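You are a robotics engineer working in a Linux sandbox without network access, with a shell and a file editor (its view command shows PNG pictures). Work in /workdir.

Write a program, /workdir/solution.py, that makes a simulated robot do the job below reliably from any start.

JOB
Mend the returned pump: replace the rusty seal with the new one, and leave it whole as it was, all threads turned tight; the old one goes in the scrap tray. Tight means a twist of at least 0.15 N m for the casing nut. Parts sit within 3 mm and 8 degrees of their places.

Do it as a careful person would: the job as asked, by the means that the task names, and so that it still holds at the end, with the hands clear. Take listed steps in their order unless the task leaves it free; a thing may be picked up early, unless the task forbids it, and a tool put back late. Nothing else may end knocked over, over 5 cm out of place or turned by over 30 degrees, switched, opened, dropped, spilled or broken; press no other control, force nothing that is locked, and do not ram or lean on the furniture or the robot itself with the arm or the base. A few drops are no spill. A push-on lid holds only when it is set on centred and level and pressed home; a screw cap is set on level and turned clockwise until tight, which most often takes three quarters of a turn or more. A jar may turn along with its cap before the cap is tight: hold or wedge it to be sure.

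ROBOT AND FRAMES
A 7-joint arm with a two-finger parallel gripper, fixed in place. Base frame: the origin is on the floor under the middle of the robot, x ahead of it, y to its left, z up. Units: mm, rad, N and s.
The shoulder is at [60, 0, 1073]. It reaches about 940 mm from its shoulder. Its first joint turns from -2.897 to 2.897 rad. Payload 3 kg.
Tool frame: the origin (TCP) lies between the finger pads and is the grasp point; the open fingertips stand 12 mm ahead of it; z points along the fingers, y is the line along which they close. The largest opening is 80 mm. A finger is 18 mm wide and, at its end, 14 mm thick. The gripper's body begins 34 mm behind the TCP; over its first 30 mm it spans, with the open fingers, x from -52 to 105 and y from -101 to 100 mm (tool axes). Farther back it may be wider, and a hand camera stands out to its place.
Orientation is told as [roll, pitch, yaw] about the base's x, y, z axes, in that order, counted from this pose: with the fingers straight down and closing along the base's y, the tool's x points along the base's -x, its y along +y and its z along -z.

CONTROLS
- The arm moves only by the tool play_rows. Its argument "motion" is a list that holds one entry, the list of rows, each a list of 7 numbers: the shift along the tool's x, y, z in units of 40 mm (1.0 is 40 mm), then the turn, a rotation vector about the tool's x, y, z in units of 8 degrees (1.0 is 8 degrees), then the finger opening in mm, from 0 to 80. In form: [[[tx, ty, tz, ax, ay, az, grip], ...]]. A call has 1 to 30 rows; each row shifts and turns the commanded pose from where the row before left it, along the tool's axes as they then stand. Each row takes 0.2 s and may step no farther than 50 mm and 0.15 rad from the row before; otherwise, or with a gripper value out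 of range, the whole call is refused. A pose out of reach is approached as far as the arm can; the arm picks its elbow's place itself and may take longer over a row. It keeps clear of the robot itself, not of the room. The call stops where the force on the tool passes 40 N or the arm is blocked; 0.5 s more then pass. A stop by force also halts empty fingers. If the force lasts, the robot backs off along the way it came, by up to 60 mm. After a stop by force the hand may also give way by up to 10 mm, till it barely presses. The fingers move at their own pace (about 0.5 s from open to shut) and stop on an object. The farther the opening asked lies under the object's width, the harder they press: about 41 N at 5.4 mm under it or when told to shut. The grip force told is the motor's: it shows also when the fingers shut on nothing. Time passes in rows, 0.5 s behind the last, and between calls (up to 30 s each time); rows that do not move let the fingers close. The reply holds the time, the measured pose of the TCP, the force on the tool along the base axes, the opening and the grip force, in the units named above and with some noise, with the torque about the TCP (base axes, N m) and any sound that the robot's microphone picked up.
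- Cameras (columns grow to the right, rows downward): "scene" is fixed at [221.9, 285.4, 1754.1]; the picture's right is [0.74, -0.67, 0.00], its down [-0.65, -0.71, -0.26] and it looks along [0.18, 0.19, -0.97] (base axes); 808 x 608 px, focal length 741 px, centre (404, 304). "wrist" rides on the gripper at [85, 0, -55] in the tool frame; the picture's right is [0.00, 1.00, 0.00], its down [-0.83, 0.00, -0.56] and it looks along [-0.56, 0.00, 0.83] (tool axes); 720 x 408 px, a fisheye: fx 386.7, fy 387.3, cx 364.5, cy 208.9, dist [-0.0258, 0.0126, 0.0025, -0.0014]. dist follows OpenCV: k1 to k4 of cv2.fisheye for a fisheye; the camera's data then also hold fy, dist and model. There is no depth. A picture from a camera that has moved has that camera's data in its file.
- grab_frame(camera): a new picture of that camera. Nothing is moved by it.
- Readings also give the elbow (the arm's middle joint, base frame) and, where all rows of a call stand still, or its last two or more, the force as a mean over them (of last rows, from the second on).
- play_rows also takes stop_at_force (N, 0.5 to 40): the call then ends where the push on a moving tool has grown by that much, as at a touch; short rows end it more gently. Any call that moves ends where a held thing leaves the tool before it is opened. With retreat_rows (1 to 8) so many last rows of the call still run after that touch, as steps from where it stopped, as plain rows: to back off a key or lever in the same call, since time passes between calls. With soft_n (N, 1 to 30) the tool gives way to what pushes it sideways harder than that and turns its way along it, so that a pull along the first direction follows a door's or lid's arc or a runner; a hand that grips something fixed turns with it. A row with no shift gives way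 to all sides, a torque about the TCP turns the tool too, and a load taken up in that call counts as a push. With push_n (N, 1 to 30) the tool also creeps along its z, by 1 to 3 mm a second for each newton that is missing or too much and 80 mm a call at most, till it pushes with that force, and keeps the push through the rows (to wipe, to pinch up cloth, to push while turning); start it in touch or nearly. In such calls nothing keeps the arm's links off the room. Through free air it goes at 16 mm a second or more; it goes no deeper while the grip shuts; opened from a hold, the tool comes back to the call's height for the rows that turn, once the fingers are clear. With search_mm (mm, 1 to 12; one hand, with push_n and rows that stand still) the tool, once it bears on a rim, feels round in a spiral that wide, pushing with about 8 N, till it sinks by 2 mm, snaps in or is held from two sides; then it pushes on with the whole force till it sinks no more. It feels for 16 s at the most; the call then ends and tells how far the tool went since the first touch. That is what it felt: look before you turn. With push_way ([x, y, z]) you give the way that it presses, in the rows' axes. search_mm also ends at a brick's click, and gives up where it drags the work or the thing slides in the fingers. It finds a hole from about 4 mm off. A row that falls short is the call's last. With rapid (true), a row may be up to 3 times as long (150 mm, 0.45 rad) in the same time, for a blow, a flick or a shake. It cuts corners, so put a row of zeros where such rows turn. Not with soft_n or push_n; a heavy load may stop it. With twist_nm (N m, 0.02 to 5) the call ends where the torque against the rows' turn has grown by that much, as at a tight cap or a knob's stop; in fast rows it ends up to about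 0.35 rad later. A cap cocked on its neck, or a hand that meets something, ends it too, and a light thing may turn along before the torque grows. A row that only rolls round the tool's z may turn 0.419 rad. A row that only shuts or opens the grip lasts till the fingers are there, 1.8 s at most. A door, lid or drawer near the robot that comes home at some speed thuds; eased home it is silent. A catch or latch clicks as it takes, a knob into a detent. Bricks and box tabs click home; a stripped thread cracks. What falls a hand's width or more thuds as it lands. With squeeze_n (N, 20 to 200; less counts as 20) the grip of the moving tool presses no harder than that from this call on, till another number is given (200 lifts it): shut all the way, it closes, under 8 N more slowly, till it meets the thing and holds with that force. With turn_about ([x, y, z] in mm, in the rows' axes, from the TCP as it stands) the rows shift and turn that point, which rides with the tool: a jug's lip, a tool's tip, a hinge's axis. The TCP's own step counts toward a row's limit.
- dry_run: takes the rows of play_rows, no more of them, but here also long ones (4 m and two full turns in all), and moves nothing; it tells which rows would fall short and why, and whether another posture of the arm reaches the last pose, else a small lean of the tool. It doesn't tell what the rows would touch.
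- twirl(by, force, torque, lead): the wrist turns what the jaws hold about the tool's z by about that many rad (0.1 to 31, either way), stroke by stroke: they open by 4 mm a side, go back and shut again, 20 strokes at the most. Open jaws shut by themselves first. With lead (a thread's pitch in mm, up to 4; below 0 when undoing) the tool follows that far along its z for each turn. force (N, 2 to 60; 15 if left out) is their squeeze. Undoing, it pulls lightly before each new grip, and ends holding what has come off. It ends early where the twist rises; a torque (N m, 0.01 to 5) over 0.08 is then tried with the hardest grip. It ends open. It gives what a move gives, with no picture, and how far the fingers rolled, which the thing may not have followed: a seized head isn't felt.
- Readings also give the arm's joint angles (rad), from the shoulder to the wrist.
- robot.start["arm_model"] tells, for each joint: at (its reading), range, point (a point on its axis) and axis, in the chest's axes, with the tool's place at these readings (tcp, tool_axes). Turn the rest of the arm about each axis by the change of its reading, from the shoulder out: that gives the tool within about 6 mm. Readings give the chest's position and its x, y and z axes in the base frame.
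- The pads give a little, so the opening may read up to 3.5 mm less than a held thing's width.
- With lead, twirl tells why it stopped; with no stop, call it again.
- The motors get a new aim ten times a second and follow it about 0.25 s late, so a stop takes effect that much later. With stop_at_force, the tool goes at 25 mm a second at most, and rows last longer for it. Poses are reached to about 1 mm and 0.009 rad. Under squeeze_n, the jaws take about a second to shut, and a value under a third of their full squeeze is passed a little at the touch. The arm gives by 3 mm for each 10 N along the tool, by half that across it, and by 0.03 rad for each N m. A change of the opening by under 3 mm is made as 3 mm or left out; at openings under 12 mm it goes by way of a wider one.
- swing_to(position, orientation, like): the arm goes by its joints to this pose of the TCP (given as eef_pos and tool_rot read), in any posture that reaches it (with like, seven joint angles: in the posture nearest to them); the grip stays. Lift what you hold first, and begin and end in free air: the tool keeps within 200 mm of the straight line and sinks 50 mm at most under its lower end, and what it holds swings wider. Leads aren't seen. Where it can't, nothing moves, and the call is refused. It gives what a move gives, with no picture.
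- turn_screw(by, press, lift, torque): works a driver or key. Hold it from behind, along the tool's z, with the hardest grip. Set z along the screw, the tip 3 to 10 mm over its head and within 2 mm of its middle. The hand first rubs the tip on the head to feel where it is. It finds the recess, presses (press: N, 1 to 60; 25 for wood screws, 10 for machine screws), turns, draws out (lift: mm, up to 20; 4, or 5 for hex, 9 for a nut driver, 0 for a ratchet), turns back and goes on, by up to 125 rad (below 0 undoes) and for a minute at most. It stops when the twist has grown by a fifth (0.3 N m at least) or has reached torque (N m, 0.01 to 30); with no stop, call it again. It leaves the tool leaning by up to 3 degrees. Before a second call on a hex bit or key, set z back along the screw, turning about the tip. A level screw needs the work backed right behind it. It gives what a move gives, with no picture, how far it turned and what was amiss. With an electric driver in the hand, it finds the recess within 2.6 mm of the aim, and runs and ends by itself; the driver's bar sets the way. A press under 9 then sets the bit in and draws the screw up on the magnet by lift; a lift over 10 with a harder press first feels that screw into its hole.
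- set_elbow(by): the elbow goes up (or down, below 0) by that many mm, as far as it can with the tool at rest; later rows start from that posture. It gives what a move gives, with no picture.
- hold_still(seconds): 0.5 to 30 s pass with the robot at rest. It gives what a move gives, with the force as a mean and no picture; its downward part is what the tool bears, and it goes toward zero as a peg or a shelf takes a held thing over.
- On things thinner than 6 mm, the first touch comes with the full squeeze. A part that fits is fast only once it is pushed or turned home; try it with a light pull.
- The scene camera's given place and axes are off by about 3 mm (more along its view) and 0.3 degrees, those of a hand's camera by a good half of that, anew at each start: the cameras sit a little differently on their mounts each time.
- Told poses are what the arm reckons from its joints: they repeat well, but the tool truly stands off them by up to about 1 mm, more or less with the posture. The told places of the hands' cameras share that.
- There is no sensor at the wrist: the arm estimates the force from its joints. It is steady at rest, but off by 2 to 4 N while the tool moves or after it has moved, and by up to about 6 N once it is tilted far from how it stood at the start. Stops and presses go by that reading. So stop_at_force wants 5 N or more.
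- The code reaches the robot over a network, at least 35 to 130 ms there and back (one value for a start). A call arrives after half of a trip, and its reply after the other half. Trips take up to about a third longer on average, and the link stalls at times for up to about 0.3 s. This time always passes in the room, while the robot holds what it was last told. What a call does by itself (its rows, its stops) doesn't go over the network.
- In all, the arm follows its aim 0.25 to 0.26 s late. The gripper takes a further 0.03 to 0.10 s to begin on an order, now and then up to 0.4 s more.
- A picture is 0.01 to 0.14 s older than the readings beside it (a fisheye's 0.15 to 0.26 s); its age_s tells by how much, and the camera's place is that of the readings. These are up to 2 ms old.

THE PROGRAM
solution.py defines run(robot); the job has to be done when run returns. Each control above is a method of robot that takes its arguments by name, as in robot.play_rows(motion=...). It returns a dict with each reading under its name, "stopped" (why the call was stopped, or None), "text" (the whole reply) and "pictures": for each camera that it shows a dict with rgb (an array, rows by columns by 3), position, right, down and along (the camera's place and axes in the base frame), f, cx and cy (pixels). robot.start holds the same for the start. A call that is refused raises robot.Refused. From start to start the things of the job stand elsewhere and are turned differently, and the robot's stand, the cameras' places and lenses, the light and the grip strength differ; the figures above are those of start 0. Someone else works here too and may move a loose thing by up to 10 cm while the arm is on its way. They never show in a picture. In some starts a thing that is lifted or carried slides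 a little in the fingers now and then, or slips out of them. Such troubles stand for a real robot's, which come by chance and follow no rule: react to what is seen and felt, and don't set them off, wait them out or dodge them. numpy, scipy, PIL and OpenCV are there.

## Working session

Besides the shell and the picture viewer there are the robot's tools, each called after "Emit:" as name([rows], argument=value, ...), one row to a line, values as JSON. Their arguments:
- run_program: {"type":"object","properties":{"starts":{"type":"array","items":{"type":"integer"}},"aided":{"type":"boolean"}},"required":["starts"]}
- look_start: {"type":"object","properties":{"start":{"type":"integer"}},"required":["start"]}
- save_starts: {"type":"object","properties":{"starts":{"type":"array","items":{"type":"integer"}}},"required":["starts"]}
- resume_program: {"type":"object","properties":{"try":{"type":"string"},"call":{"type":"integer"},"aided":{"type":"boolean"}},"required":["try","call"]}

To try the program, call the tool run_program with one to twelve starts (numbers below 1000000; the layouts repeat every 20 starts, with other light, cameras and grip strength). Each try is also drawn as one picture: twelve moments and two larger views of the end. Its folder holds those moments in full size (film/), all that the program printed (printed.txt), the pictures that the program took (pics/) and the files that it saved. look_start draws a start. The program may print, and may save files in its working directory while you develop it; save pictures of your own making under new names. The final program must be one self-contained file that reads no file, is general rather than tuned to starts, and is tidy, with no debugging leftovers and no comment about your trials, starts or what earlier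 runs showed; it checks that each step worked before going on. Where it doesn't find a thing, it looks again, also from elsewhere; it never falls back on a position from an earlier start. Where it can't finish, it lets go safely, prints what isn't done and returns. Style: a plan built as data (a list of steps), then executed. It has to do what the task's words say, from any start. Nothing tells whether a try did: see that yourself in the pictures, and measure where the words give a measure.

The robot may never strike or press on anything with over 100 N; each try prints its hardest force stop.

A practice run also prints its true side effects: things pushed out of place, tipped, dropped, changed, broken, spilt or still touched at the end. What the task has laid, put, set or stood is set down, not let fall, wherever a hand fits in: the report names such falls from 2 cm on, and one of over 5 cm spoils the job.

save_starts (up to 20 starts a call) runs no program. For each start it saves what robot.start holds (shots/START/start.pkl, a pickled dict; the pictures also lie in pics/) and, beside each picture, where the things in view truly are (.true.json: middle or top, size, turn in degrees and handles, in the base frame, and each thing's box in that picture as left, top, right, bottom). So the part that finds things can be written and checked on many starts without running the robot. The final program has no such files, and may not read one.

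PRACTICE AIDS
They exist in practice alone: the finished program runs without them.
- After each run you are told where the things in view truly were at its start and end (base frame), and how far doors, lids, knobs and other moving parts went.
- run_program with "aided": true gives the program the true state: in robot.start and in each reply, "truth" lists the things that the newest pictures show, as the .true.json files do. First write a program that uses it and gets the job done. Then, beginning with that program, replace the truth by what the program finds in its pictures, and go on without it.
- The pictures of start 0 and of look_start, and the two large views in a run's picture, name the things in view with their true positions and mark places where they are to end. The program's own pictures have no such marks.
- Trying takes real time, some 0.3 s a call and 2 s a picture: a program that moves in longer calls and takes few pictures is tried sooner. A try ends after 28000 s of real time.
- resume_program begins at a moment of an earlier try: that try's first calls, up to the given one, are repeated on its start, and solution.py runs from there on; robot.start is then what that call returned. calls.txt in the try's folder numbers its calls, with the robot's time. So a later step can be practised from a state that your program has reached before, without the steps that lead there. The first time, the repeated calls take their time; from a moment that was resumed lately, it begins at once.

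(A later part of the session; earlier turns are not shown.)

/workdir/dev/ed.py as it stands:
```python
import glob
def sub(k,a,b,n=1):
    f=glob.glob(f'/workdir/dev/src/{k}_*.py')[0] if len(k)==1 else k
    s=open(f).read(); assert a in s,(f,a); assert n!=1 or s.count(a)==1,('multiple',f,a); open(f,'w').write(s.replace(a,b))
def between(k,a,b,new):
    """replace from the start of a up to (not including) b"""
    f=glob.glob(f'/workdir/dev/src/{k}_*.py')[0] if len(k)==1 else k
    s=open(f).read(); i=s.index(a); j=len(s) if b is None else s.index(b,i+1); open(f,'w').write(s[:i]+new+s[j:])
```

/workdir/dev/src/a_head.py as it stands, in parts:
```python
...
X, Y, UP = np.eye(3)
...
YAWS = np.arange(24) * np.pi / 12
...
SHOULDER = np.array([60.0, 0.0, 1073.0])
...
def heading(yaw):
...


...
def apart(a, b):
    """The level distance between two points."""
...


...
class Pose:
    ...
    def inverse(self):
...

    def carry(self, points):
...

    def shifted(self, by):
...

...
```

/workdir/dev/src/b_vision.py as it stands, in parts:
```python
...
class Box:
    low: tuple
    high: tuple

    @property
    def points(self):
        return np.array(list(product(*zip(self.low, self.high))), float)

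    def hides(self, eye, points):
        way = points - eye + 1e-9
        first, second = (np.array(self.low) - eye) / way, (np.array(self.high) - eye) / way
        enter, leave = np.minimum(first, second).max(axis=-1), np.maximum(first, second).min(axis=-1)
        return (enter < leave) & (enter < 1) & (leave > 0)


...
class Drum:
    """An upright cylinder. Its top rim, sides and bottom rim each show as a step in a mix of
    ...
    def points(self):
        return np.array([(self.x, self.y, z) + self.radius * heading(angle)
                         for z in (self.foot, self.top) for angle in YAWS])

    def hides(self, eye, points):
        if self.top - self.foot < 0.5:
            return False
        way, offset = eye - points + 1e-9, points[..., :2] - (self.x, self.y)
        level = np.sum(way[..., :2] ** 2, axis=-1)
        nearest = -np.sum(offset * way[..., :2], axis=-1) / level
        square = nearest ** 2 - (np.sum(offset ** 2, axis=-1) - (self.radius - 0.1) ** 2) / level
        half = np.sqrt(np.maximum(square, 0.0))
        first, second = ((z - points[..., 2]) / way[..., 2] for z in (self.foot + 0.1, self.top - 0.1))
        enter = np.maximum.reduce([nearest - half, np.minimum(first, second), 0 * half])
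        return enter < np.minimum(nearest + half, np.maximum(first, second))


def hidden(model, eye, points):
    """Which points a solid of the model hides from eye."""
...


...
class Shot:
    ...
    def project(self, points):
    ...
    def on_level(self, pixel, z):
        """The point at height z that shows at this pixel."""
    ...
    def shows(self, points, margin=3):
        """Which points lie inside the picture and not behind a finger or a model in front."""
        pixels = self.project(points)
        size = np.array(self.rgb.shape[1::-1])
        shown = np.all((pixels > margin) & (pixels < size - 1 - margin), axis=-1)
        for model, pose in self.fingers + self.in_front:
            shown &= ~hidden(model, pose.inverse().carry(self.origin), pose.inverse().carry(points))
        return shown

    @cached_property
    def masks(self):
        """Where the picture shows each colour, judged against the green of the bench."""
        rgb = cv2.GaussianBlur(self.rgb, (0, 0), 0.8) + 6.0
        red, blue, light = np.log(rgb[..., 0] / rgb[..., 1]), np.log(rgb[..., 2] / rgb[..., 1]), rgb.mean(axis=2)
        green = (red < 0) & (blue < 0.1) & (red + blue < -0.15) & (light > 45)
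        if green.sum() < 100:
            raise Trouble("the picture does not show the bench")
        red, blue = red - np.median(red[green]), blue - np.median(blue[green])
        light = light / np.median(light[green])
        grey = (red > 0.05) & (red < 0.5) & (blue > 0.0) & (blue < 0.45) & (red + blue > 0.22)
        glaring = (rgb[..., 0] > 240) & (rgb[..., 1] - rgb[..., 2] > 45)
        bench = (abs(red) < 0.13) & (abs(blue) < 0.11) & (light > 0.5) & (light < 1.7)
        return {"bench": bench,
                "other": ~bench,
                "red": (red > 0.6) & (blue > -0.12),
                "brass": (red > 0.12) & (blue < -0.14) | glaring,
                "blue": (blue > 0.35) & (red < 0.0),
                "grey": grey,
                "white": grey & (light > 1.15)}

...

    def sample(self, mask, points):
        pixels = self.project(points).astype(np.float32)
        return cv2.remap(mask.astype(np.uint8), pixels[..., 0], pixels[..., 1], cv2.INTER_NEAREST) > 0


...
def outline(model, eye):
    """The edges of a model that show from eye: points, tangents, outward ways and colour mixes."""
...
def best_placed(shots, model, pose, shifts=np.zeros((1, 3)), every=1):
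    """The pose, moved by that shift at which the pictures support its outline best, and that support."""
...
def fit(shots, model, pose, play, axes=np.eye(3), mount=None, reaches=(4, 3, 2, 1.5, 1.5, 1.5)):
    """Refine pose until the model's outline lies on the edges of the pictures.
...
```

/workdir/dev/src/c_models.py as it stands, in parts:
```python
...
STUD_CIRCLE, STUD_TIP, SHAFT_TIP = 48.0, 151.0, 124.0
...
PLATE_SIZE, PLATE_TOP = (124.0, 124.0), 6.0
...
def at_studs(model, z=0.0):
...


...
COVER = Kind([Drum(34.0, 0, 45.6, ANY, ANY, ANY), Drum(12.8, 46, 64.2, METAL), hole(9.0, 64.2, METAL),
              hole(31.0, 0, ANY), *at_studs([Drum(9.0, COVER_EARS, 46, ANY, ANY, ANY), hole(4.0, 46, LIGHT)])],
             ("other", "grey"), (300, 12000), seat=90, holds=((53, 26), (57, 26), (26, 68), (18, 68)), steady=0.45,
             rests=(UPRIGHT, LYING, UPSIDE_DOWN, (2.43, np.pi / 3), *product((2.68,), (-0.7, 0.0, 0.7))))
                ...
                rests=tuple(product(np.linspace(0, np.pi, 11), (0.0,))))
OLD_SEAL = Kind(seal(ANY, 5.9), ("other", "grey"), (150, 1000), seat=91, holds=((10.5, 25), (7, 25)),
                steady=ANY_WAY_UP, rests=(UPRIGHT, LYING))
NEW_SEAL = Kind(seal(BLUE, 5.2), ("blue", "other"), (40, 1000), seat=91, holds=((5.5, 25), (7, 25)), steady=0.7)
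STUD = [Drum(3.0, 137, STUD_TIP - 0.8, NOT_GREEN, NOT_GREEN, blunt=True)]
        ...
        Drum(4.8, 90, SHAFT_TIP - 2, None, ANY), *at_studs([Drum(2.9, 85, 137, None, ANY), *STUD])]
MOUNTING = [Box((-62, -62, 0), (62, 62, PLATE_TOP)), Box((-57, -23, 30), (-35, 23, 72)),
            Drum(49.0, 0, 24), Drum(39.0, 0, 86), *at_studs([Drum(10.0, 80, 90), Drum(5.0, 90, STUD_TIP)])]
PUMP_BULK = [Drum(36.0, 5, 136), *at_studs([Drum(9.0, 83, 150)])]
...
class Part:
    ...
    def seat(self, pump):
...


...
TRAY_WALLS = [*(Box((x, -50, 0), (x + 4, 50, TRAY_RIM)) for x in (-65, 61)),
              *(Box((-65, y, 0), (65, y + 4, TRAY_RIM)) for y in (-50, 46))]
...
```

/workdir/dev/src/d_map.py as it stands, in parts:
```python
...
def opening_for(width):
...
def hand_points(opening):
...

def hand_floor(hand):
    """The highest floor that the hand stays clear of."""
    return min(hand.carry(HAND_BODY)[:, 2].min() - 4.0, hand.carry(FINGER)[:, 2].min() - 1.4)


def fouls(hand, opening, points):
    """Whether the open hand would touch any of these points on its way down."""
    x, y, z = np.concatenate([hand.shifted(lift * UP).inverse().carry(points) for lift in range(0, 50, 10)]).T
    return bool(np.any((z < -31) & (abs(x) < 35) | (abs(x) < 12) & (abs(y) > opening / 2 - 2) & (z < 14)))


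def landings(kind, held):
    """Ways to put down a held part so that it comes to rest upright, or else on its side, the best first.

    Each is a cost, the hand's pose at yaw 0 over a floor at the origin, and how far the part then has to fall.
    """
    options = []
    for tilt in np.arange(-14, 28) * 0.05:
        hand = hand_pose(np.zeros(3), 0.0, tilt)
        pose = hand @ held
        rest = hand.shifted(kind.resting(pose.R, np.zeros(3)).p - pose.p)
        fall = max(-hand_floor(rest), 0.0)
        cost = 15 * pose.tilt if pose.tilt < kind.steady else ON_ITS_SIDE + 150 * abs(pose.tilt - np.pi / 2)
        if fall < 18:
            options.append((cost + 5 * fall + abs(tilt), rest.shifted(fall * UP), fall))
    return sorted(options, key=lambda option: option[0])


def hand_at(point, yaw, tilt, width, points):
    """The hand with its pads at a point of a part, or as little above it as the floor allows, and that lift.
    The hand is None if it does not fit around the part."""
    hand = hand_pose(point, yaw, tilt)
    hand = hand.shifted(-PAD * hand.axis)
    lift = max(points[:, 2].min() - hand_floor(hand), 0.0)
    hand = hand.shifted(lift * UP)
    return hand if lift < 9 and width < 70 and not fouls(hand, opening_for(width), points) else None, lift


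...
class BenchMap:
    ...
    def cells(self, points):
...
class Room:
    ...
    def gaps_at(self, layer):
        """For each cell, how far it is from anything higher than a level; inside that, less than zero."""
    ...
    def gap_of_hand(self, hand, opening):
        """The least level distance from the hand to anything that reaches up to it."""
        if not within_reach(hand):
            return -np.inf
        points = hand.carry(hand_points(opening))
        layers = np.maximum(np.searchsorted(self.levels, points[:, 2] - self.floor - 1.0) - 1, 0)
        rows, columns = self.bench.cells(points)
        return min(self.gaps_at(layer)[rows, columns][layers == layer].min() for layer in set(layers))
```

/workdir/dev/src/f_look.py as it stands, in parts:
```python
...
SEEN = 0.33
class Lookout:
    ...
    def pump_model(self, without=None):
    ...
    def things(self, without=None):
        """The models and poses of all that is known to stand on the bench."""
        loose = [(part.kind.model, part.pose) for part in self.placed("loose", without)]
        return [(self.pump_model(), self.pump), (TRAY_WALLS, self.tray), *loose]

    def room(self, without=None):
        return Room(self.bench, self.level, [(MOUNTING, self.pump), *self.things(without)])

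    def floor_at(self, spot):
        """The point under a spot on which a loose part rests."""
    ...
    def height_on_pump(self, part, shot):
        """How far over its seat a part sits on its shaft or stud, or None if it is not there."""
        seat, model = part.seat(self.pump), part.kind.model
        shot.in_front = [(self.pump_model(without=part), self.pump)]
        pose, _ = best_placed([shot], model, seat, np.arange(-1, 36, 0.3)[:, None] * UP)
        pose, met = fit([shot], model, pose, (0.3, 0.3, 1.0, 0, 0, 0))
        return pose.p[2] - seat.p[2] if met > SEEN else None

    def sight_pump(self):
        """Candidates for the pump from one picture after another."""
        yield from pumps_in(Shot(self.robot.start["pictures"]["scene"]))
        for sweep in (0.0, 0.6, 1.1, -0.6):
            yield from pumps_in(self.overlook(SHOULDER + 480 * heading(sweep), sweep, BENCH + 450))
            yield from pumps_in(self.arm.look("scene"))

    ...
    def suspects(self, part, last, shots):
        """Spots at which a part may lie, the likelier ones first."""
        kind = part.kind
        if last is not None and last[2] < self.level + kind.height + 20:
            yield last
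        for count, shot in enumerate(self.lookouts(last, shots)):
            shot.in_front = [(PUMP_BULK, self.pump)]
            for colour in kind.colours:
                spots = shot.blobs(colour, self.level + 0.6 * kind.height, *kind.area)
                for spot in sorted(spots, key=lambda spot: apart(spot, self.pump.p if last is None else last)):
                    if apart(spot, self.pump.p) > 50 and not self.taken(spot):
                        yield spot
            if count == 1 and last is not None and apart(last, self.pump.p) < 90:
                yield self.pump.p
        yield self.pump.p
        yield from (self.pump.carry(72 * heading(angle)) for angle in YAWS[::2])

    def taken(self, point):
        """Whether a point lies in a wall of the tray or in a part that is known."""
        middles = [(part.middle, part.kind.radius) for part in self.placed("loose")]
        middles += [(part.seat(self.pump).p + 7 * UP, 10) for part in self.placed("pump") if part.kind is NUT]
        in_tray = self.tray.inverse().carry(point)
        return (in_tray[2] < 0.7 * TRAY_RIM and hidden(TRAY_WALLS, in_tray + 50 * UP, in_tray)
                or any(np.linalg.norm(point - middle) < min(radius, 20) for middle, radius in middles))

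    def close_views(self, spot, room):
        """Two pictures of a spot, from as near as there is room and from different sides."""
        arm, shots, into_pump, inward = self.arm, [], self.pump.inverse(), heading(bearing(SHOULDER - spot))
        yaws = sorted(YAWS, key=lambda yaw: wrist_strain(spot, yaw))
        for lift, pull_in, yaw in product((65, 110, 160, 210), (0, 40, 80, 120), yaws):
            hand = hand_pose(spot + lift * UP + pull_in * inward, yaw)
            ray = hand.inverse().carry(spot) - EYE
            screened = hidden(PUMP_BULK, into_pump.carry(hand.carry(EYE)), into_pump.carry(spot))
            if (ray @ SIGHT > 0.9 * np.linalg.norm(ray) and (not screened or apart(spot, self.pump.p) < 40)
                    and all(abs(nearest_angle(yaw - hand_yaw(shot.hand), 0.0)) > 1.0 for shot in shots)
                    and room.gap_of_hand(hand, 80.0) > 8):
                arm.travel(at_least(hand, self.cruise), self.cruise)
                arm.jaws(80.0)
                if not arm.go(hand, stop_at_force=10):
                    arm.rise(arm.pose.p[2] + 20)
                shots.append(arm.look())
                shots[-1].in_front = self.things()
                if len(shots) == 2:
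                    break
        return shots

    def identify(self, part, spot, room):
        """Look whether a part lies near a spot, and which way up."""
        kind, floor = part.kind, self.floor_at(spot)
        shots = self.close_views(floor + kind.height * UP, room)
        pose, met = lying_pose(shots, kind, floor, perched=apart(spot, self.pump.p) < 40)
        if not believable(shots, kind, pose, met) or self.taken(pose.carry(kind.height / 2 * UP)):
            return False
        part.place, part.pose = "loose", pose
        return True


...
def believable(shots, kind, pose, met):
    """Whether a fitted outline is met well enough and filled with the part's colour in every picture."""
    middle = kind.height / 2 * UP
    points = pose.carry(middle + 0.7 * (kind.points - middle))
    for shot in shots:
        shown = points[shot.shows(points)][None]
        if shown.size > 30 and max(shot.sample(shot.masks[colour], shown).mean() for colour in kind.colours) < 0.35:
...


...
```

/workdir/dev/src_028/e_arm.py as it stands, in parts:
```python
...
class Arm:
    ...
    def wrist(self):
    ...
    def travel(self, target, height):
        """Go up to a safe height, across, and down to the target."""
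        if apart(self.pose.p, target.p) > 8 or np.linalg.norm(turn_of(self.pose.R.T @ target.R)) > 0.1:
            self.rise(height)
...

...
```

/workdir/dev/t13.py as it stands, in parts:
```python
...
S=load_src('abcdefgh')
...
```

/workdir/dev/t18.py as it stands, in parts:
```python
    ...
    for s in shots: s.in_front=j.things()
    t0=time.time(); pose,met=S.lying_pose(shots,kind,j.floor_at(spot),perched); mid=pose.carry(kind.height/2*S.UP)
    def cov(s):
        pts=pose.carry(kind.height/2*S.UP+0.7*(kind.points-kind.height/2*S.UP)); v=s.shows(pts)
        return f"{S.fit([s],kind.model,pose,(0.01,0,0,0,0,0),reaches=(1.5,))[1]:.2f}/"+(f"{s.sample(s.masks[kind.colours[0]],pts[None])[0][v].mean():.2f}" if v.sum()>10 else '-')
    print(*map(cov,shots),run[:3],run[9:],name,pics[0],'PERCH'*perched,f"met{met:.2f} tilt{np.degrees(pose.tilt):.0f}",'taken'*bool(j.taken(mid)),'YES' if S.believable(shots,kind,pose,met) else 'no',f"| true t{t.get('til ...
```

```bash
cd /workdir/dev; cat > p6.py <<'E'
from ed import *
sub('b','''        return np.array([(self.x, self.y, z) + self.radius * heading(angle)
                         for z in (self.foot, self.top) for angle in YAWS])
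''','''        heights = np.linspace(self.foot, self.top, int(np.ceil((self.top - self.foot) / 10)) + 1)
        return np.array([(self.x, self.y, z) + self.radius * heading(angle) for z in heights for angle in YAWS])
''')
between('b','''        return {"bench": bench,''','    def sample','''        scarlet = (red > 0.6) & (red + 2 * blue > 0.55)
        rust = (red > 0.25) & (red < 0.85) & (blue > -0.35) & (blue < 0.03) & ~scarlet
        return {"bench": bench,
                "red": scarlet,
                "other": ~bench & ~scarlet,
                "brass": (red > 0.12) & (blue < -0.14) | glaring,
                "blue": (blue > 0.35) & (red < 0.0),
                "grey": grey,
                "dull": (grey | rust) & (light < 1.15),
                "white": grey & (light > 1.15)}

    def unexplained(self):
        """Where the picture shows none of the models in front."""
        covered = np.zeros(self.rgb.shape[:2], np.uint8)
        for model, pose in self.fingers + self.in_front:
            for solid in model:
                corners = np.clip(self.project(pose.carry(solid.points)), -5000, 5000).astype(np.int32)
                cv2.fillConvexPoly(covered, cv2.convexHull(corners), 1)
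        return cv2.dilate(covered, np.ones((5, 5), np.uint8)) == 0

    def blobs(self, colour, z, least, most):
        """Middles, at height z, of the compact patches of a colour whose area in mm^2 lies in a range.
        Drawings, which have paper around them, are left out."""
        mask = ndimage.binary_fill_holes(ndimage.binary_opening(self.masks[colour] & self.unexplained()))
        _, _, stats, middles = cv2.connectedComponentsWithStats(mask.astype(np.uint8))
        found = []
        for (_, _, width, height, area), middle in zip(stats[1:], middles[1:]):
            point = self.on_level(middle, z)
            size = np.linalg.norm(point - self.origin) / self.focal[0]
            if least < area * size ** 2 < most and max(width, height) * size < 1.5 * most ** 0.5 and self.shows(point):
                low, high = np.maximum(middle - 50 / size, 0).astype(int), (middle + 50 / size).astype(int) + 1
                if self.masks["white"][low[1]:high[1], low[0]:high[0]].mean() < 0.4:
                    found.append(point)
        return found

''')
sub('c','("other", "grey"), (150, 1000)','("dull",), (150, 1000)')
sub('c','("blue", "other")','("blue", "dull")')
sub('c','''MOUNTING = [Box((-62, -62, 0), (62, 62, PLATE_TOP)), Box((-57, -23, 30), (-35, 23, 72)),
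            Drum(49.0, 0, 24), Drum(39.0, 0, 86), *at_studs([Drum(10.0, 80, 90), Drum(5.0, 90, STUD_TIP)])]''',
'''MOUNTING = [Box((-57, -23, 30), (-35, 23, 72)), Drum(49.0, 0, 24), Drum(39.0, 0, 86),
            *at_studs([Drum(10.0, 80, 90), Drum(4.5, 90, STUD_TIP)])]
PLATE = [Box((-62, -62, 0), (62, 62, PLATE_TOP))]''')
sub('c','''    @property
    def height(self):''','''    @cached_property
    def core(self):
        """Points well inside the outline."""
        points = np.concatenate([drum.points for drum in self.model if drum.top > drum.foot])
        return 0.7 * points + 0.15 * self.height * UP

    @property
    def height(self):''')
# room for the wrist
sub('d','''def hand_floor(hand):''','''def wrist_discs(hand):
    """Middles and radii of level discs that fill the underside of the arm's wrist."""
    back = hand.p - 210 * hand.axis
    across = np.cross(hand.axis, back - SHOULDER)
    across /= np.linalg.norm(across)
    balls = [back, *(back + 88 * np.cross(hand.axis, across) + aside * across for aside in (-70, 0, 70))]
    middles = [ball - depth * UP for ball in balls for depth in (55, 40, 15)]
    return np.array(middles), np.tile((25.0, 45.0, 58.0), len(balls))


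def hand_floor(hand):''')
between('d','''        points = hand.carry(hand_points(opening))''',None,'''        middles, radii = wrist_discs(hand)
        points = np.concatenate([middles, hand.carry(hand_points(opening))])
        radii = np.pad(radii, (0, len(points) - len(radii)))
        layers = np.maximum(np.searchsorted(self.levels, points[:, 2] - self.floor - 1.0) - 1, 0)
        rows, columns = self.bench.cells(points)
        return min((self.gaps_at(layer)[rows, columns] - radii)[layers == layer].min() for layer in set(layers))
''')
sub('d','"""The least level distance from the hand to','"""The least level distance from the hand and wrist to')
between('d','def fouls','def landings','''def clasps(hand, width, points):
    """Whether the open hand gets down around these points without touching them, and has them between its pads."""
    x, y, z = np.concatenate([hand.shifted(lift * UP).inverse().carry(points) for lift in range(0, 50, 10)]).T
    fouls = (z < -31) & (abs(x) < 35) | (abs(x) < 12) & (abs(y) > opening_for(width) / 2 - 2) & (z < 14)
    between = y[:len(points)][((abs(x) < 8) & (z > -9) & (z < 9.5))[:len(points)]]
    return not fouls.any() and len(between) > 0 and np.ptp(between) > width - 2


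''')
sub('d','''    hand = hand.shifted(lift * UP)
    return hand if lift < 9 and width < 70 and not fouls(hand, opening_for(width), points) else None, lift
''','''    hand = hand.shifted(lift * UP)
    return hand if width < 70 and clasps(hand, width, points) else None, lift
''')
sub('e','''        """Go up to a safe height, across, and down to the target."""
''','''        """Go up to a safe height, which a leaning hand raises, across, and down to the target."""
        height += 150 * max(np.pi - min(self.aim.tilt, target.tilt) - 0.6, 0.0)
''')
sub('f','[(MOUNTING, self.pump), *self.things(without)]','[(PLATE, self.pump), *self.things(without)]')
sub('f','return [(self.pump_model(), self.pump), (TRAY_WALLS','return [(self.pump_model() + MOUNTING, self.pump), (TRAY_WALLS')
between('f','''        pose, _ = best_placed([shot], model, seat,''','    def sight_pump','''        level, _ = best_placed([shot], model, seat, np.arange(-1, 36, 0.3)[:, None] * UP)
        for play in ((0.3, 0.3, 1.0, 0, 0, 0), (1.0, 1.0, 1.0, 0.15, 0.15, 0)):
            pose, met = fit([shot], model, level, play)
            if met > SEEN and pose.p[2] > seat.p[2] - 2 and believable([shot], part.kind, pose, met):
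                return pose.p[2] - seat.p[2]
        return None

''')
between('f','''            shot.in_front = [(PUMP_BULK''','    def close_views','''            for colour in kind.colours:
                shot.in_front = self.things() + [(PLATE, self.pump)] * (colour in ("other", "dull"))
                spots = shot.blobs(colour, self.level + 0.6 * kind.height, *kind.area)
                yield from sorted(spots, key=lambda spot: apart(spot, self.pump.p if last is None else last))
            if count == 1 and last is not None:
                yield self.pump.p
        yield from (self.pump.carry(68 * heading(angle)) for angle in YAWS)

    def overlaps(self, kind, pose):
        """Whether a part at this pose would lie inside something else."""
        inside = np.zeros(len(kind.core), bool)
        for model, other in self.things():
            points = (other.inverse() @ pose).carry(kind.core)
            inside |= hidden(model, points + 0.01, points)
        return inside.mean() > 0.3

''')
sub('f','self.taken(pose.carry(kind.height / 2 * UP))','self.overlaps(kind, pose)')
sub('f','''        if last is not None and last[2] < self.level + kind.height + 20:
            yield last
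''','''        if last is not None and (last[2] < self.level + kind.height + 20 or apart(last, self.pump.p) < 30):
            yield last
''')
between('f','''    middle = kind.height / 2 * UP
    points = pose''','''            return False
    return met''','''    points = pose.carry(kind.core)
    for shot in [] if kind is COVER else shots:
        shown = points[shot.shows(points)][None]
        if shown.size > 30 and np.mean([shot.sample(shot.masks[colour], shown) for colour in kind.colours], axis=(1, 2)).sum() < 0.35:
''')
sub('f','''        if shown.size > 30 and np.mean([shot.sample(shot.masks[colour], shown) for colour in kind.colours], axis=(1, 2)).sum() < 0.35:
''','''        if shown.size > 30 and sum(shot.sample(shot.masks[colour], shown).mean() for colour in kind.colours) < 0.35:
''')
sub('f','''    """Whether a fitted outline is met well enough and filled with the part's colour in every picture."""''',
'''    """Whether a fitted outline is met well enough and filled with the part's colour in every picture.
    The cover's colour tells nothing, as it is much like the bench's."""''')
sub('f','''        kind, floor = part.kind, self.floor_at(spot)
''','''        kind, perched = part.kind, apart(spot, self.pump.p) < 40
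        floor = self.floor_at(self.pump.p if perched else spot)
''')
sub('f','perched=apart(spot, self.pump.p) < 40)','perched)')
sub('t18.py',"'taken'*bool(j.taken(mid))","'overlaps'*bool(j.overlaps(kind,pose))")
sub('t18.py',"pts=pose.carry(kind.height/2*S.UP+0.7*(kind.points-kind.height/2*S.UP))","pts=pose.carry(kind.core)")
E
python3 p6.py; python3 t19.py; python3 t18.py '029_*' rusty,new
```

```text
rusty seal NO ROOM
rusty seal [547. 402. 740.] tilt0 -> hand [545. 402. 756.] yaw-3.13 lean0.35 w25 gap1.2 0.8s
   landing [635. 367. 760.] lean0.35 part tilt0 fall0.0 0.1s
nut 3 [417. 468. 887.] tilt90 -> hand [414. 469. 895.] yaw-4.34 lean0.00 w24 gap5.8 0.6s
   landing [519. 398. 759.] lean0.00 part tilt90 fall0.0 0.5s
rusty seal [407. 432. 740.] tilt0 -> hand [407. 432. 758.] yaw-0.00 lean0.00 w25 gap21.8 0.4s
   landing [768. 357. 764.] lean0.15 part tilt9 fall0.0 0.1s
0.3919705843938956 True
impeller [536. 450. 754.] tilt32 -> hand [534. 452. 766.] yaw-3.93 lean0.00 w56 gap7.8 0.2s
   landing [504. 321. 756.] lean0.40 part tilt9 fall0.0 0.1s
0.3871368950143638 True
impeller [347. 431. 861.] tilt19 -> hand [347. 431. 874.] yaw-4.41 lean0.20 w56 gap5.8 0.2s
   landing [214. 538. 757.] lean0.35 part tilt10 fall0.0 0.1s
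0.27990819885651697 True
impeller [341. 434. 858.] tilt70 -> hand [337. 437. 868.] yaw-3.61 lean0.00 w54 gap9.1 0.3s
   landing [219. 543. 765.] lean0.60 part tilt37 fall0.0 0.2s
0.29/0.05 0.19/0.07 029 0 rusty seal 265 PERCH met0.24 tilt91  no | true t9 err[ -8 -24 -21] 2s
0.16/0.00 0.27/0.00 029 0 rusty seal 278  met0.21 tilt78 overlaps no | ABSENT 1s
0.39/0.93 0.32/1.00 029 0 rusty seal 345  met0.36 tilt90  YES | ABSENT 1s
0.73/0.91 0.74/0.86 029 10 rusty seal 282  met0.74 tilt0  YES | true t0 err[-1  0  0] 1s
0.72/0.96 0.75/0.99 029 12 rusty seal 558  met0.75 tilt0  YES | ABSENT 1s
0.60/1.00 0.66/0.98 029 14 rusty seal 300  met0.66 tilt0  YES | true t0 err[ 0 -1  0] 1s
0.80/0.77 0.73/0.79 029 14 new seal 327  met0.78 tilt0  YES | true t0 err[ 1 -1  0] 1s
0.77/0.88 0.78/0.90 029 14 new seal 357  met0.78 tilt0  YES | true t0 err[0 0 0] 1s
0.66/0.98 0.69/0.99 029 16 rusty seal 342  met0.73 tilt0  YES | true t0 err[ 0 -1  0] 1s
0.69/0.00 0.73/0.00 029 16 new seal 369  met0.71 tilt178  YES | ABSENT 1s
0.65/0.08 0.64/0.00 029 16 new seal 399  met0.65 tilt91  YES | true t90 err[1 0 0] 1s
0.00/- 0.00/- 029 19 rusty seal 219  met0.00 tilt90 overlaps no | ABSENT 0s
0.05/0.00 0.05/0.00 029 19 rusty seal 258  met0.05 tilt90  no | ABSENT 1s
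0.32/0.01 0.29/0.08 029 19 rusty seal 529 PERCH met0.31 tilt89  no | ABSENT 2s
0.12/0.08 0.82/- 029 19 rusty seal 737 PERCH met0.31 tilt90  no | ABSENT 1s
0.64/0.95 0.63/0.95 029 6 rusty seal 230  met0.69 tilt0  YES | true t0 err[ 0 -1  0] 1s
0.75/0.88 0.82/0.89 029 6 new seal 282  met0.81 tilt0  YES | true t0 err[0 0 0] 1s
0.75/0.88 0.79/0.88 029 6 new seal 334  met0.77 tilt0  YES | true t0 err[ 0 -1  1] 1s
```

```bash
cd /workdir/dev && wc -l src/* && cat src/a_head.py src/b_vision.py
```

```text
  107 src/a_head.py
  307 src/b_vision.py
  151 src/c_models.py
  216 src/d_map.py
  128 src/e_arm.py
  257 src/f_look.py
  147 src/g_handle.py
  255 src/h_job.py
   39 src/i_plan.py
 1607 total
"""Replace the rusty shaft seal of the returned pump and close the pump up again.

The pump, the parts and the tray are found by colour and then measured by fitting
their outlines to pictures from the hand's camera. Lengths are in mm, angles in rad.
"""
from copy import copy
from dataclasses import dataclass, field, replace
from functools import cached_property
from itertools import combinations, product

import cv2
import numpy as np
from scipy import ndimage
from scipy.spatial.transform import Rotation

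X, Y, UP = np.eye(3)
FINGERS_DOWN = np.diag([-1.0, 1.0, -1.0])
YAWS = np.arange(24) * np.pi / 12
BENCH = 740.0
SHOULDER = np.array([60.0, 0.0, 1073.0])


class Trouble(Exception):
    """A step did not work out."""


class Dropped(Trouble):
    """The part in the hand has left the fingers."""


# ----------------------------------------------------------------- geometry

def turn(vector):
    return Rotation.from_rotvec(vector).as_matrix()


def turn_of(matrix):
    return Rotation.from_matrix(matrix).as_rotvec()


def spin(yaw):
    return turn(UP * yaw)


def heading(yaw):
    return np.array([np.cos(yaw), np.sin(yaw), 0.0])


def bearing(vector):
    return float(np.arctan2(vector[1], vector[0]))


def nearest_angle(angle, near, period=2 * np.pi):
    return angle + period * round((near - angle) / period)


def at_height(point, z):
    return np.array([point[0], point[1], z], float)


def apart(a, b):
    """The level distance between two points."""
    return float(np.hypot(a[0] - b[0], a[1] - b[1]))


def swing_between(a, b):
    """The shortest turn that takes the unit vector a to the unit vector b."""
    axis = np.cross(a, b)
    sine = np.linalg.norm(axis)
    if sine < 1e-9:
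        return np.eye(3) if a @ b > 0 else turn([np.pi, 0.0, 0.0])
    return turn(axis / sine * np.arctan2(sine, a @ b))


@dataclass
class Pose:
    p: np.ndarray
    R: np.ndarray = field(default_factory=lambda: np.eye(3))

    def __matmul__(self, other):
        return Pose(self.p + self.R @ other.p, self.R @ other.R)

    def inverse(self):
        return Pose(-self.R.T @ self.p, self.R.T)

    def carry(self, points):
        return np.asarray(points, float) @ self.R.T + self.p

    def shifted(self, by):
        return Pose(self.p + by, self.R)

    @property
    def axis(self):
        return self.R[:, 2]

    @property
    def yaw(self):
        return bearing(self.R[:, 0])

    @property
    def tilt(self):
        return float(np.arccos(np.clip(self.axis[2], -1.0, 1.0)))


def at_least(pose, z):
    return Pose(at_height(pose.p, max(pose.p[2], z)), pose.R)


@dataclass(frozen=True)
class Box:
    low: tuple
    high: tuple

    @property
    def points(self):
        return np.array(list(product(*zip(self.low, self.high))), float)

    def hides(self, eye, points):
        way = points - eye + 1e-9
        first, second = (np.array(self.low) - eye) / way, (np.array(self.high) - eye) / way
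        enter, leave = np.minimum(first, second).max(axis=-1), np.maximum(first, second).min(axis=-1)
        return (enter < leave) & (enter < 1) & (leave > 0)


@dataclass(frozen=True)
class Drum:
    """An upright cylinder. Its top rim, sides and bottom rim each show as a step in a mix of
    red, green and blue (inside minus outside), as any step, or not at all.
    Of a blunt drum's nearer end only the far half of the rim shows."""
    radius: float
    foot: float
    top: float
    rim: tuple = None
    sides: tuple = None
    base: tuple = None
    x: float = 0.0
    y: float = 0.0
    blunt: bool = False

    @property
    def points(self):
        heights = np.linspace(self.foot, self.top, int(np.ceil((self.top - self.foot) / 10)) + 1)
        return np.array([(self.x, self.y, z) + self.radius * heading(angle) for z in heights for angle in YAWS])

    def hides(self, eye, points):
        if self.top - self.foot < 0.5:
            return False
        way, offset = eye - points + 1e-9, points[..., :2] - (self.x, self.y)
        level = np.sum(way[..., :2] ** 2, axis=-1)
        nearest = -np.sum(offset * way[..., :2], axis=-1) / level
        square = nearest ** 2 - (np.sum(offset ** 2, axis=-1) - (self.radius - 0.1) ** 2) / level
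        half = np.sqrt(np.maximum(square, 0.0))
        first, second = ((z - points[..., 2]) / way[..., 2] for z in (self.foot + 0.1, self.top - 0.1))
        enter = np.maximum.reduce([nearest - half, np.minimum(first, second), 0 * half])
        return enter < np.minimum(nearest + half, np.maximum(first, second))


def hidden(model, eye, points):
    """Which points a solid of the model hides from eye."""
    behind = np.zeros(points.shape[:-1], bool)
    for solid in model:
        behind |= solid.hides(eye, points)
    return behind


# ------------------------------------------------------------------ cameras

class Shot:
    """A picture and the camera that took it; mount corrects the camera's told place."""

    def __init__(self, picture, mount=np.zeros(6), hand=None, opening=80.0):
        self.picture, self.hand, self.blur, self.fingers, self.in_front = picture, hand, 0.7, [], []
        if hand is not None:
            finger = [Box((-10, opening / 2 - 1, -9), (10, opening / 2 + 15, 13)),
                      Box((-11, opening / 2 + 5, -40), (11, opening / 2 + 30, -4))]
            self.fingers = [(finger, hand), (finger, hand @ Pose(np.zeros(3), spin(np.pi)))]
        self.rgb = cv2.GaussianBlur(np.asarray(picture["rgb"], np.float32), (0, 0), self.blur)
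        self.focal = np.array([picture["f"], picture.get("fy", picture["f"])])
        self.centre = np.array([picture["cx"], picture["cy"]])
        self.bend = picture["dist"] if picture.get("model") == "fisheye" else None
        self.remount(mount)

    def remount(self, mount):
        axes = np.array([self.picture[name] for name in ("right", "down", "along")], float)
        self.origin = np.asarray(self.picture["position"], float) + mount[:3] @ axes
        self.axes = turn(mount[3:]) @ axes

    def softened(self, blur):
        """The same picture with broad edges, for a coarse search."""
        soft = copy(self)
        soft.rgb, soft.blur = cv2.GaussianBlur(self.rgb, (0, 0), blur), blur
        return soft

    def bent(self, angle):
        return angle * np.polyval([*self.bend[::-1], 1.0], angle ** 2)

    def project(self, points):
        seen = (np.asarray(points, float) - self.origin) @ self.axes.T
        if self.bend is None:
            scale = 1.0 / np.maximum(seen[..., 2], 1e-3)
        else:
            off_axis = np.hypot(seen[..., 0], seen[..., 1]) + 1e-9
            scale = self.bent(np.minimum(np.arctan2(off_axis, seen[..., 2]), 1.5)) / off_axis
        return seen[..., :2] * scale[..., None] * self.focal + self.centre

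    def on_level(self, pixel, z):
        """The point at height z that shows at this pixel."""
        flat = (np.asarray(pixel, float) - self.centre) / self.focal
        depth = 1.0
        if self.bend is not None:
            radius = angle = np.linalg.norm(flat) + 1e-9
            for _ in range(8):
                angle += radius - self.bent(angle)
            depth = radius / np.tan(angle)
        ray = np.array([*flat, depth]) @ self.axes
        return self.origin + ray * (z - self.origin[2]) / min(ray[2], -1e-3)

    def colours(self, pixels):
        pixels = pixels.astype(np.float32)
        return cv2.remap(self.rgb, pixels[..., 0], pixels[..., 1], cv2.INTER_LINEAR,
                         borderMode=cv2.BORDER_REPLICATE)

    def gains(self, pixels):
        """How much more an edge counts at these pixels for lying in the shade."""
        return np.clip(100.0 / (self.colours(pixels).mean(axis=-1) + 20.0), 1.0, 2.0)

    def shows(self, points, margin=3):
        """Which points lie inside the picture and not behind a finger or a model in front."""
        pixels = self.project(points)
        size = np.array(self.rgb.shape[1::-1])
        shown = np.all((pixels > margin) & (pixels < size - 1 - margin), axis=-1)
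        for model, pose in self.fingers + self.in_front:
            shown &= ~hidden(model, pose.inverse().carry(self.origin), pose.inverse().carry(points))
        return shown

    @cached_property
    def masks(self):
        """Where the picture shows each colour, judged against the green of the bench."""
        rgb = cv2.GaussianBlur(self.rgb, (0, 0), 0.8) + 6.0
        red, blue, light = np.log(rgb[..., 0] / rgb[..., 1]), np.log(rgb[..., 2] / rgb[..., 1]), rgb.mean(axis=2)
        green = (red < 0) & (blue < 0.1) & (red + blue < -0.15) & (light > 45)
        if green.sum() < 100:
            raise Trouble("the picture does not show the bench")
        red, blue = red - np.median(red[green]), blue - np.median(blue[green])
        light = light / np.median(light[green])
        grey = (red > 0.05) & (red < 0.5) & (blue > 0.0) & (blue < 0.45) & (red + blue > 0.22)
        glaring = (rgb[..., 0] > 240) & (rgb[..., 1] - rgb[..., 2] > 45)
        bench = (abs(red) < 0.13) & (abs(blue) < 0.11) & (light > 0.5) & (light < 1.7)
        scarlet = (red > 0.6) & (red + 2 * blue > 0.55)
        rust = (red > 0.25) & (red < 0.85) & (blue > -0.35) & (blue < 0.03) & ~scarlet
        return {"bench": bench,
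                "red": scarlet,
                "other": ~bench & ~scarlet,
                "brass": (red > 0.12) & (blue < -0.14) | glaring,
                "blue": (blue > 0.35) & (red < 0.0),
                "grey": grey,
                "dull": (grey | rust) & (light < 1.15),
                "white": grey & (light > 1.15)}

    def unexplained(self):
        """Where the picture shows none of the models in front."""
        covered = np.zeros(self.rgb.shape[:2], np.uint8)
        for model, pose in self.fingers + self.in_front:
            for solid in model:
                corners = np.clip(self.project(pose.carry(solid.points)), -5000, 5000).astype(np.int32)
                cv2.fillConvexPoly(covered, cv2.convexHull(corners), 1)
        return cv2.dilate(covered, np.ones((5, 5), np.uint8)) == 0

    def blobs(self, colour, z, least, most):
        """Middles, at height z, of the compact patches of a colour whose area in mm^2 lies in a range.
        Drawings, which have paper around them, are left out."""
        mask = ndimage.binary_fill_holes(ndimage.binary_opening(self.masks[colour] & self.unexplained()))
        _, _, stats, middles = cv2.connectedComponentsWithStats(mask.astype(np.uint8))
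        found = []
        for (_, _, width, height, area), middle in zip(stats[1:], middles[1:]):
            point = self.on_level(middle, z)
            size = np.linalg.norm(point - self.origin) / self.focal[0]
            if least < area * size ** 2 < most and max(width, height) * size < 1.5 * most ** 0.5 and self.shows(point):
                low, high = np.maximum(middle - 50 / size, 0).astype(int), (middle + 50 / size).astype(int) + 1
                if self.masks["white"][low[1]:high[1], low[0]:high[0]].mean() < 0.4:
                    found.append(point)
        return found

    def sample(self, mask, points):
        pixels = self.project(points).astype(np.float32)
        return cv2.remap(mask.astype(np.uint8), pixels[..., 0], pixels[..., 1], cv2.INTER_NEAREST) > 0


# ----------------------------------------------------------- outline fitting

ANY = (0.0, 0.0, 0.0)
MOUNT_PLAY = (2.0, 2.0, 2.0, 0.004, 0.004, 0.004)


def outline(model, eye):
    """The edges of a model that show from eye: points, tangents, outward ways and colour mixes."""
    edges = []
    for drum in model:
        middle = np.array([drum.x, drum.y, 0.0])
        angles = np.linspace(0, 2 * np.pi, int(np.clip(5 * drum.radius, 20, 100)), endpoint=False)
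        out = np.stack([np.cos(angles), np.sin(angles), 0 * angles], axis=1)
        far = out @ (eye - middle) < drum.radius
        for z, mix, nearer in ((drum.top, drum.rim, eye[2] > drum.top), (drum.foot, drum.base, eye[2] < drum.foot)):
            if mix is not None:
                ways = out[far] if drum.blunt and nearer else out
                edges.append((middle + drum.radius * ways + z * UP, np.cross(UP, ways), ways, mix))
        if drum.sides is not None and apart(eye, middle) > drum.radius:
            heights = np.arange(drum.foot + 0.7, drum.top - 0.3, 1.3)[:, None]
            for side in (1, -1):
                way = heading(bearing(eye - middle) + side * np.arccos(drum.radius / apart(eye, middle)))
                edges.append((middle + drum.radius * way + heights * UP, UP, way, drum.sides))
    points, tangents, outs, mixes = (
        np.concatenate([np.broadcast_to(edge[k], edge[0].shape) for edge in edges]) for k in range(4))
    shown = ~hidden(model, eye, points)
    return points[shown], tangents[shown], outs[shown], mixes[shown]


class Outline:
    """A model's edges as they fall in one picture."""

    def __init__(self, shot, model, pose, every=1):
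        edges = [column[::every] for column in outline(model, pose.inverse().carry(shot.origin))]
        shown = shot.shows(pose.carry(edges[0]))
        self.shot = shot
        self.points, tangents, outs, self.mixes = (column[shown] for column in edges)
        self.pixels = self.pixels_at(pose)
        along = shot.project(pose.carry(self.points + 0.1 * tangents)) - self.pixels
        outward = shot.project(pose.carry(self.points + 0.1 * outs)) - self.pixels
        normals = along[:, ::-1] * (1, -1) / (np.linalg.norm(along, axis=1, keepdims=True) + 1e-12)
        self.normals = normals * np.sign(np.sum(normals * outward, axis=1, keepdims=True))
        self.gains = shot.gains(self.pixels[:, None]) if len(self.points) else 1.0

    def pixels_at(self, pose):
        return self.shot.project(pose.carry(self.points))

    def steps(self, pixels):
        """How well the picture shows each edge at these pixels (edges by places by 2)."""
        half = self.shot.blur * self.normals[:, None]
        step = self.shot.colours(pixels - half) - self.shot.colours(pixels + half)
        mixed = np.maximum(np.einsum("nkc,nc->nk", step, self.mixes), 0.0)
        return self.gains * np.where(self.mixes.any(axis=1)[:, None], mixed, 0.6 * np.linalg.norm(step, axis=2))

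    def seek(self, reach):
        """For each edge, how far out it truly lies, in pixels, and a weight for that finding."""
        offsets = np.arange(-reach - 1, reach + 1.01, 0.5)
        steps = self.steps(self.pixels[:, None] + offsets[:, None] * self.normals[:, None])
        peaks = (steps[:, 1:-1] >= steps[:, :-2]) & (steps[:, 1:-1] > steps[:, 2:])
        liking = peaks * steps[:, 1:-1] * np.exp(-0.5 * (offsets[1:-1] / reach) ** 2)
        rows, best = np.arange(len(steps)), liking.argmax(axis=1) + 1
        before, peak, after = (steps[rows, best + k] for k in (-1, 0, 1))
        fine = 0.25 * (after - before) / np.maximum(2 * peak - before - after, 1e-6)
        weights = peaks.any(axis=1) * peak ** 2 / (peak ** 2 + 7.0 ** 2)
        return offsets[best] + np.clip(fine, -0.25, 0.25), weights


def best_placed(shots, model, pose, shifts=np.zeros((1, 3)), every=1):
    """The pose, moved by that shift at which the pictures support its outline best, and that support."""
    support = np.zeros(len(shifts))
    for shot in shots:
        line = Outline(shot, model, pose, every)
        if len(line.points):
            steps = line.steps(shot.project(pose.carry(line.points)[:, None] + shifts))
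            support += np.sum(steps / (steps + 12.0) - 0.3, axis=0)
    return pose.shifted(shifts[support.argmax()]), float(support.max())


def best_of(shots, model, poses, shifts):
    return max((best_placed(shots, model, pose, shifts) for pose in poses), key=lambda found: found[1])[0]


def disc(reach, step, first=X, second=Y):
    """Shifts on a grid that two unit vectors span."""
    offsets = np.arange(-reach, reach + step / 2, step)
    return np.array([a * first + b * second for a, b in product(offsets, offsets) if np.hypot(a, b) <= reach])


def fit(shots, model, pose, play, axes=np.eye(3), mount=None, reaches=(4, 3, 2, 1.5, 1.5, 1.5)):
    """Refine pose until the model's outline lies on the edges of the pictures.

    play gives the likely error of three shifts and three turns along axes (0 holds one fixed).
    A given mount is refined in place as well. Returns the pose and the share of edges met.
    """
    play = np.array([*play, *(MOUNT_PLAY if mount is not None else ())], float)
    free = np.flatnonzero(play)
    first_mount = None if mount is None else mount.copy()

    def posed(amounts):
        change = np.zeros(len(play))
        change[free] = amounts * play[free]
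        if mount is not None:
            mount[:] = first_mount + change[6:]
            for shot in shots:
                shot.remount(mount)
        return Pose(pose.p + axes @ change[:3], turn(axes @ change[3:6]) @ pose.R)

    amounts, met = np.zeros(len(free)), 0.0
    for reach in reaches:
        lines = [line for line in (Outline(shot, model, posed(amounts)) for shot in shots) if len(line.points)]
        if sum(len(line.points) for line in lines) < 15:
            return posed(0 * amounts), 0.0
        misses, weights = (np.concatenate(column) for column in zip(*(line.seek(reach) for line in lines)))
        slopes = []
        for nudge in np.eye(len(free)):
            nudged = posed(amounts + 1e-3 * nudge)
            slopes.append(np.concatenate(
                [np.sum((line.pixels_at(nudged) - line.pixels) * line.normals, axis=1) / 1e-3 for line in lines]))
        slopes, step = np.array(slopes).T, np.zeros(len(free))
        for tolerance in (reach, reach / 2, reach / 3):
            trust = weights / (1 + ((misses - slopes @ step) / tolerance) ** 2)
            step = np.linalg.solve(slopes.T @ (trust[:, None] * slopes) + np.eye(len(free)),
                                   slopes.T @ (trust * misses) - amounts)
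        amounts = amounts + step
        met = float(np.mean(weights * (np.abs(misses - slopes @ step) < 1.0)))
    return posed(amounts), met
```

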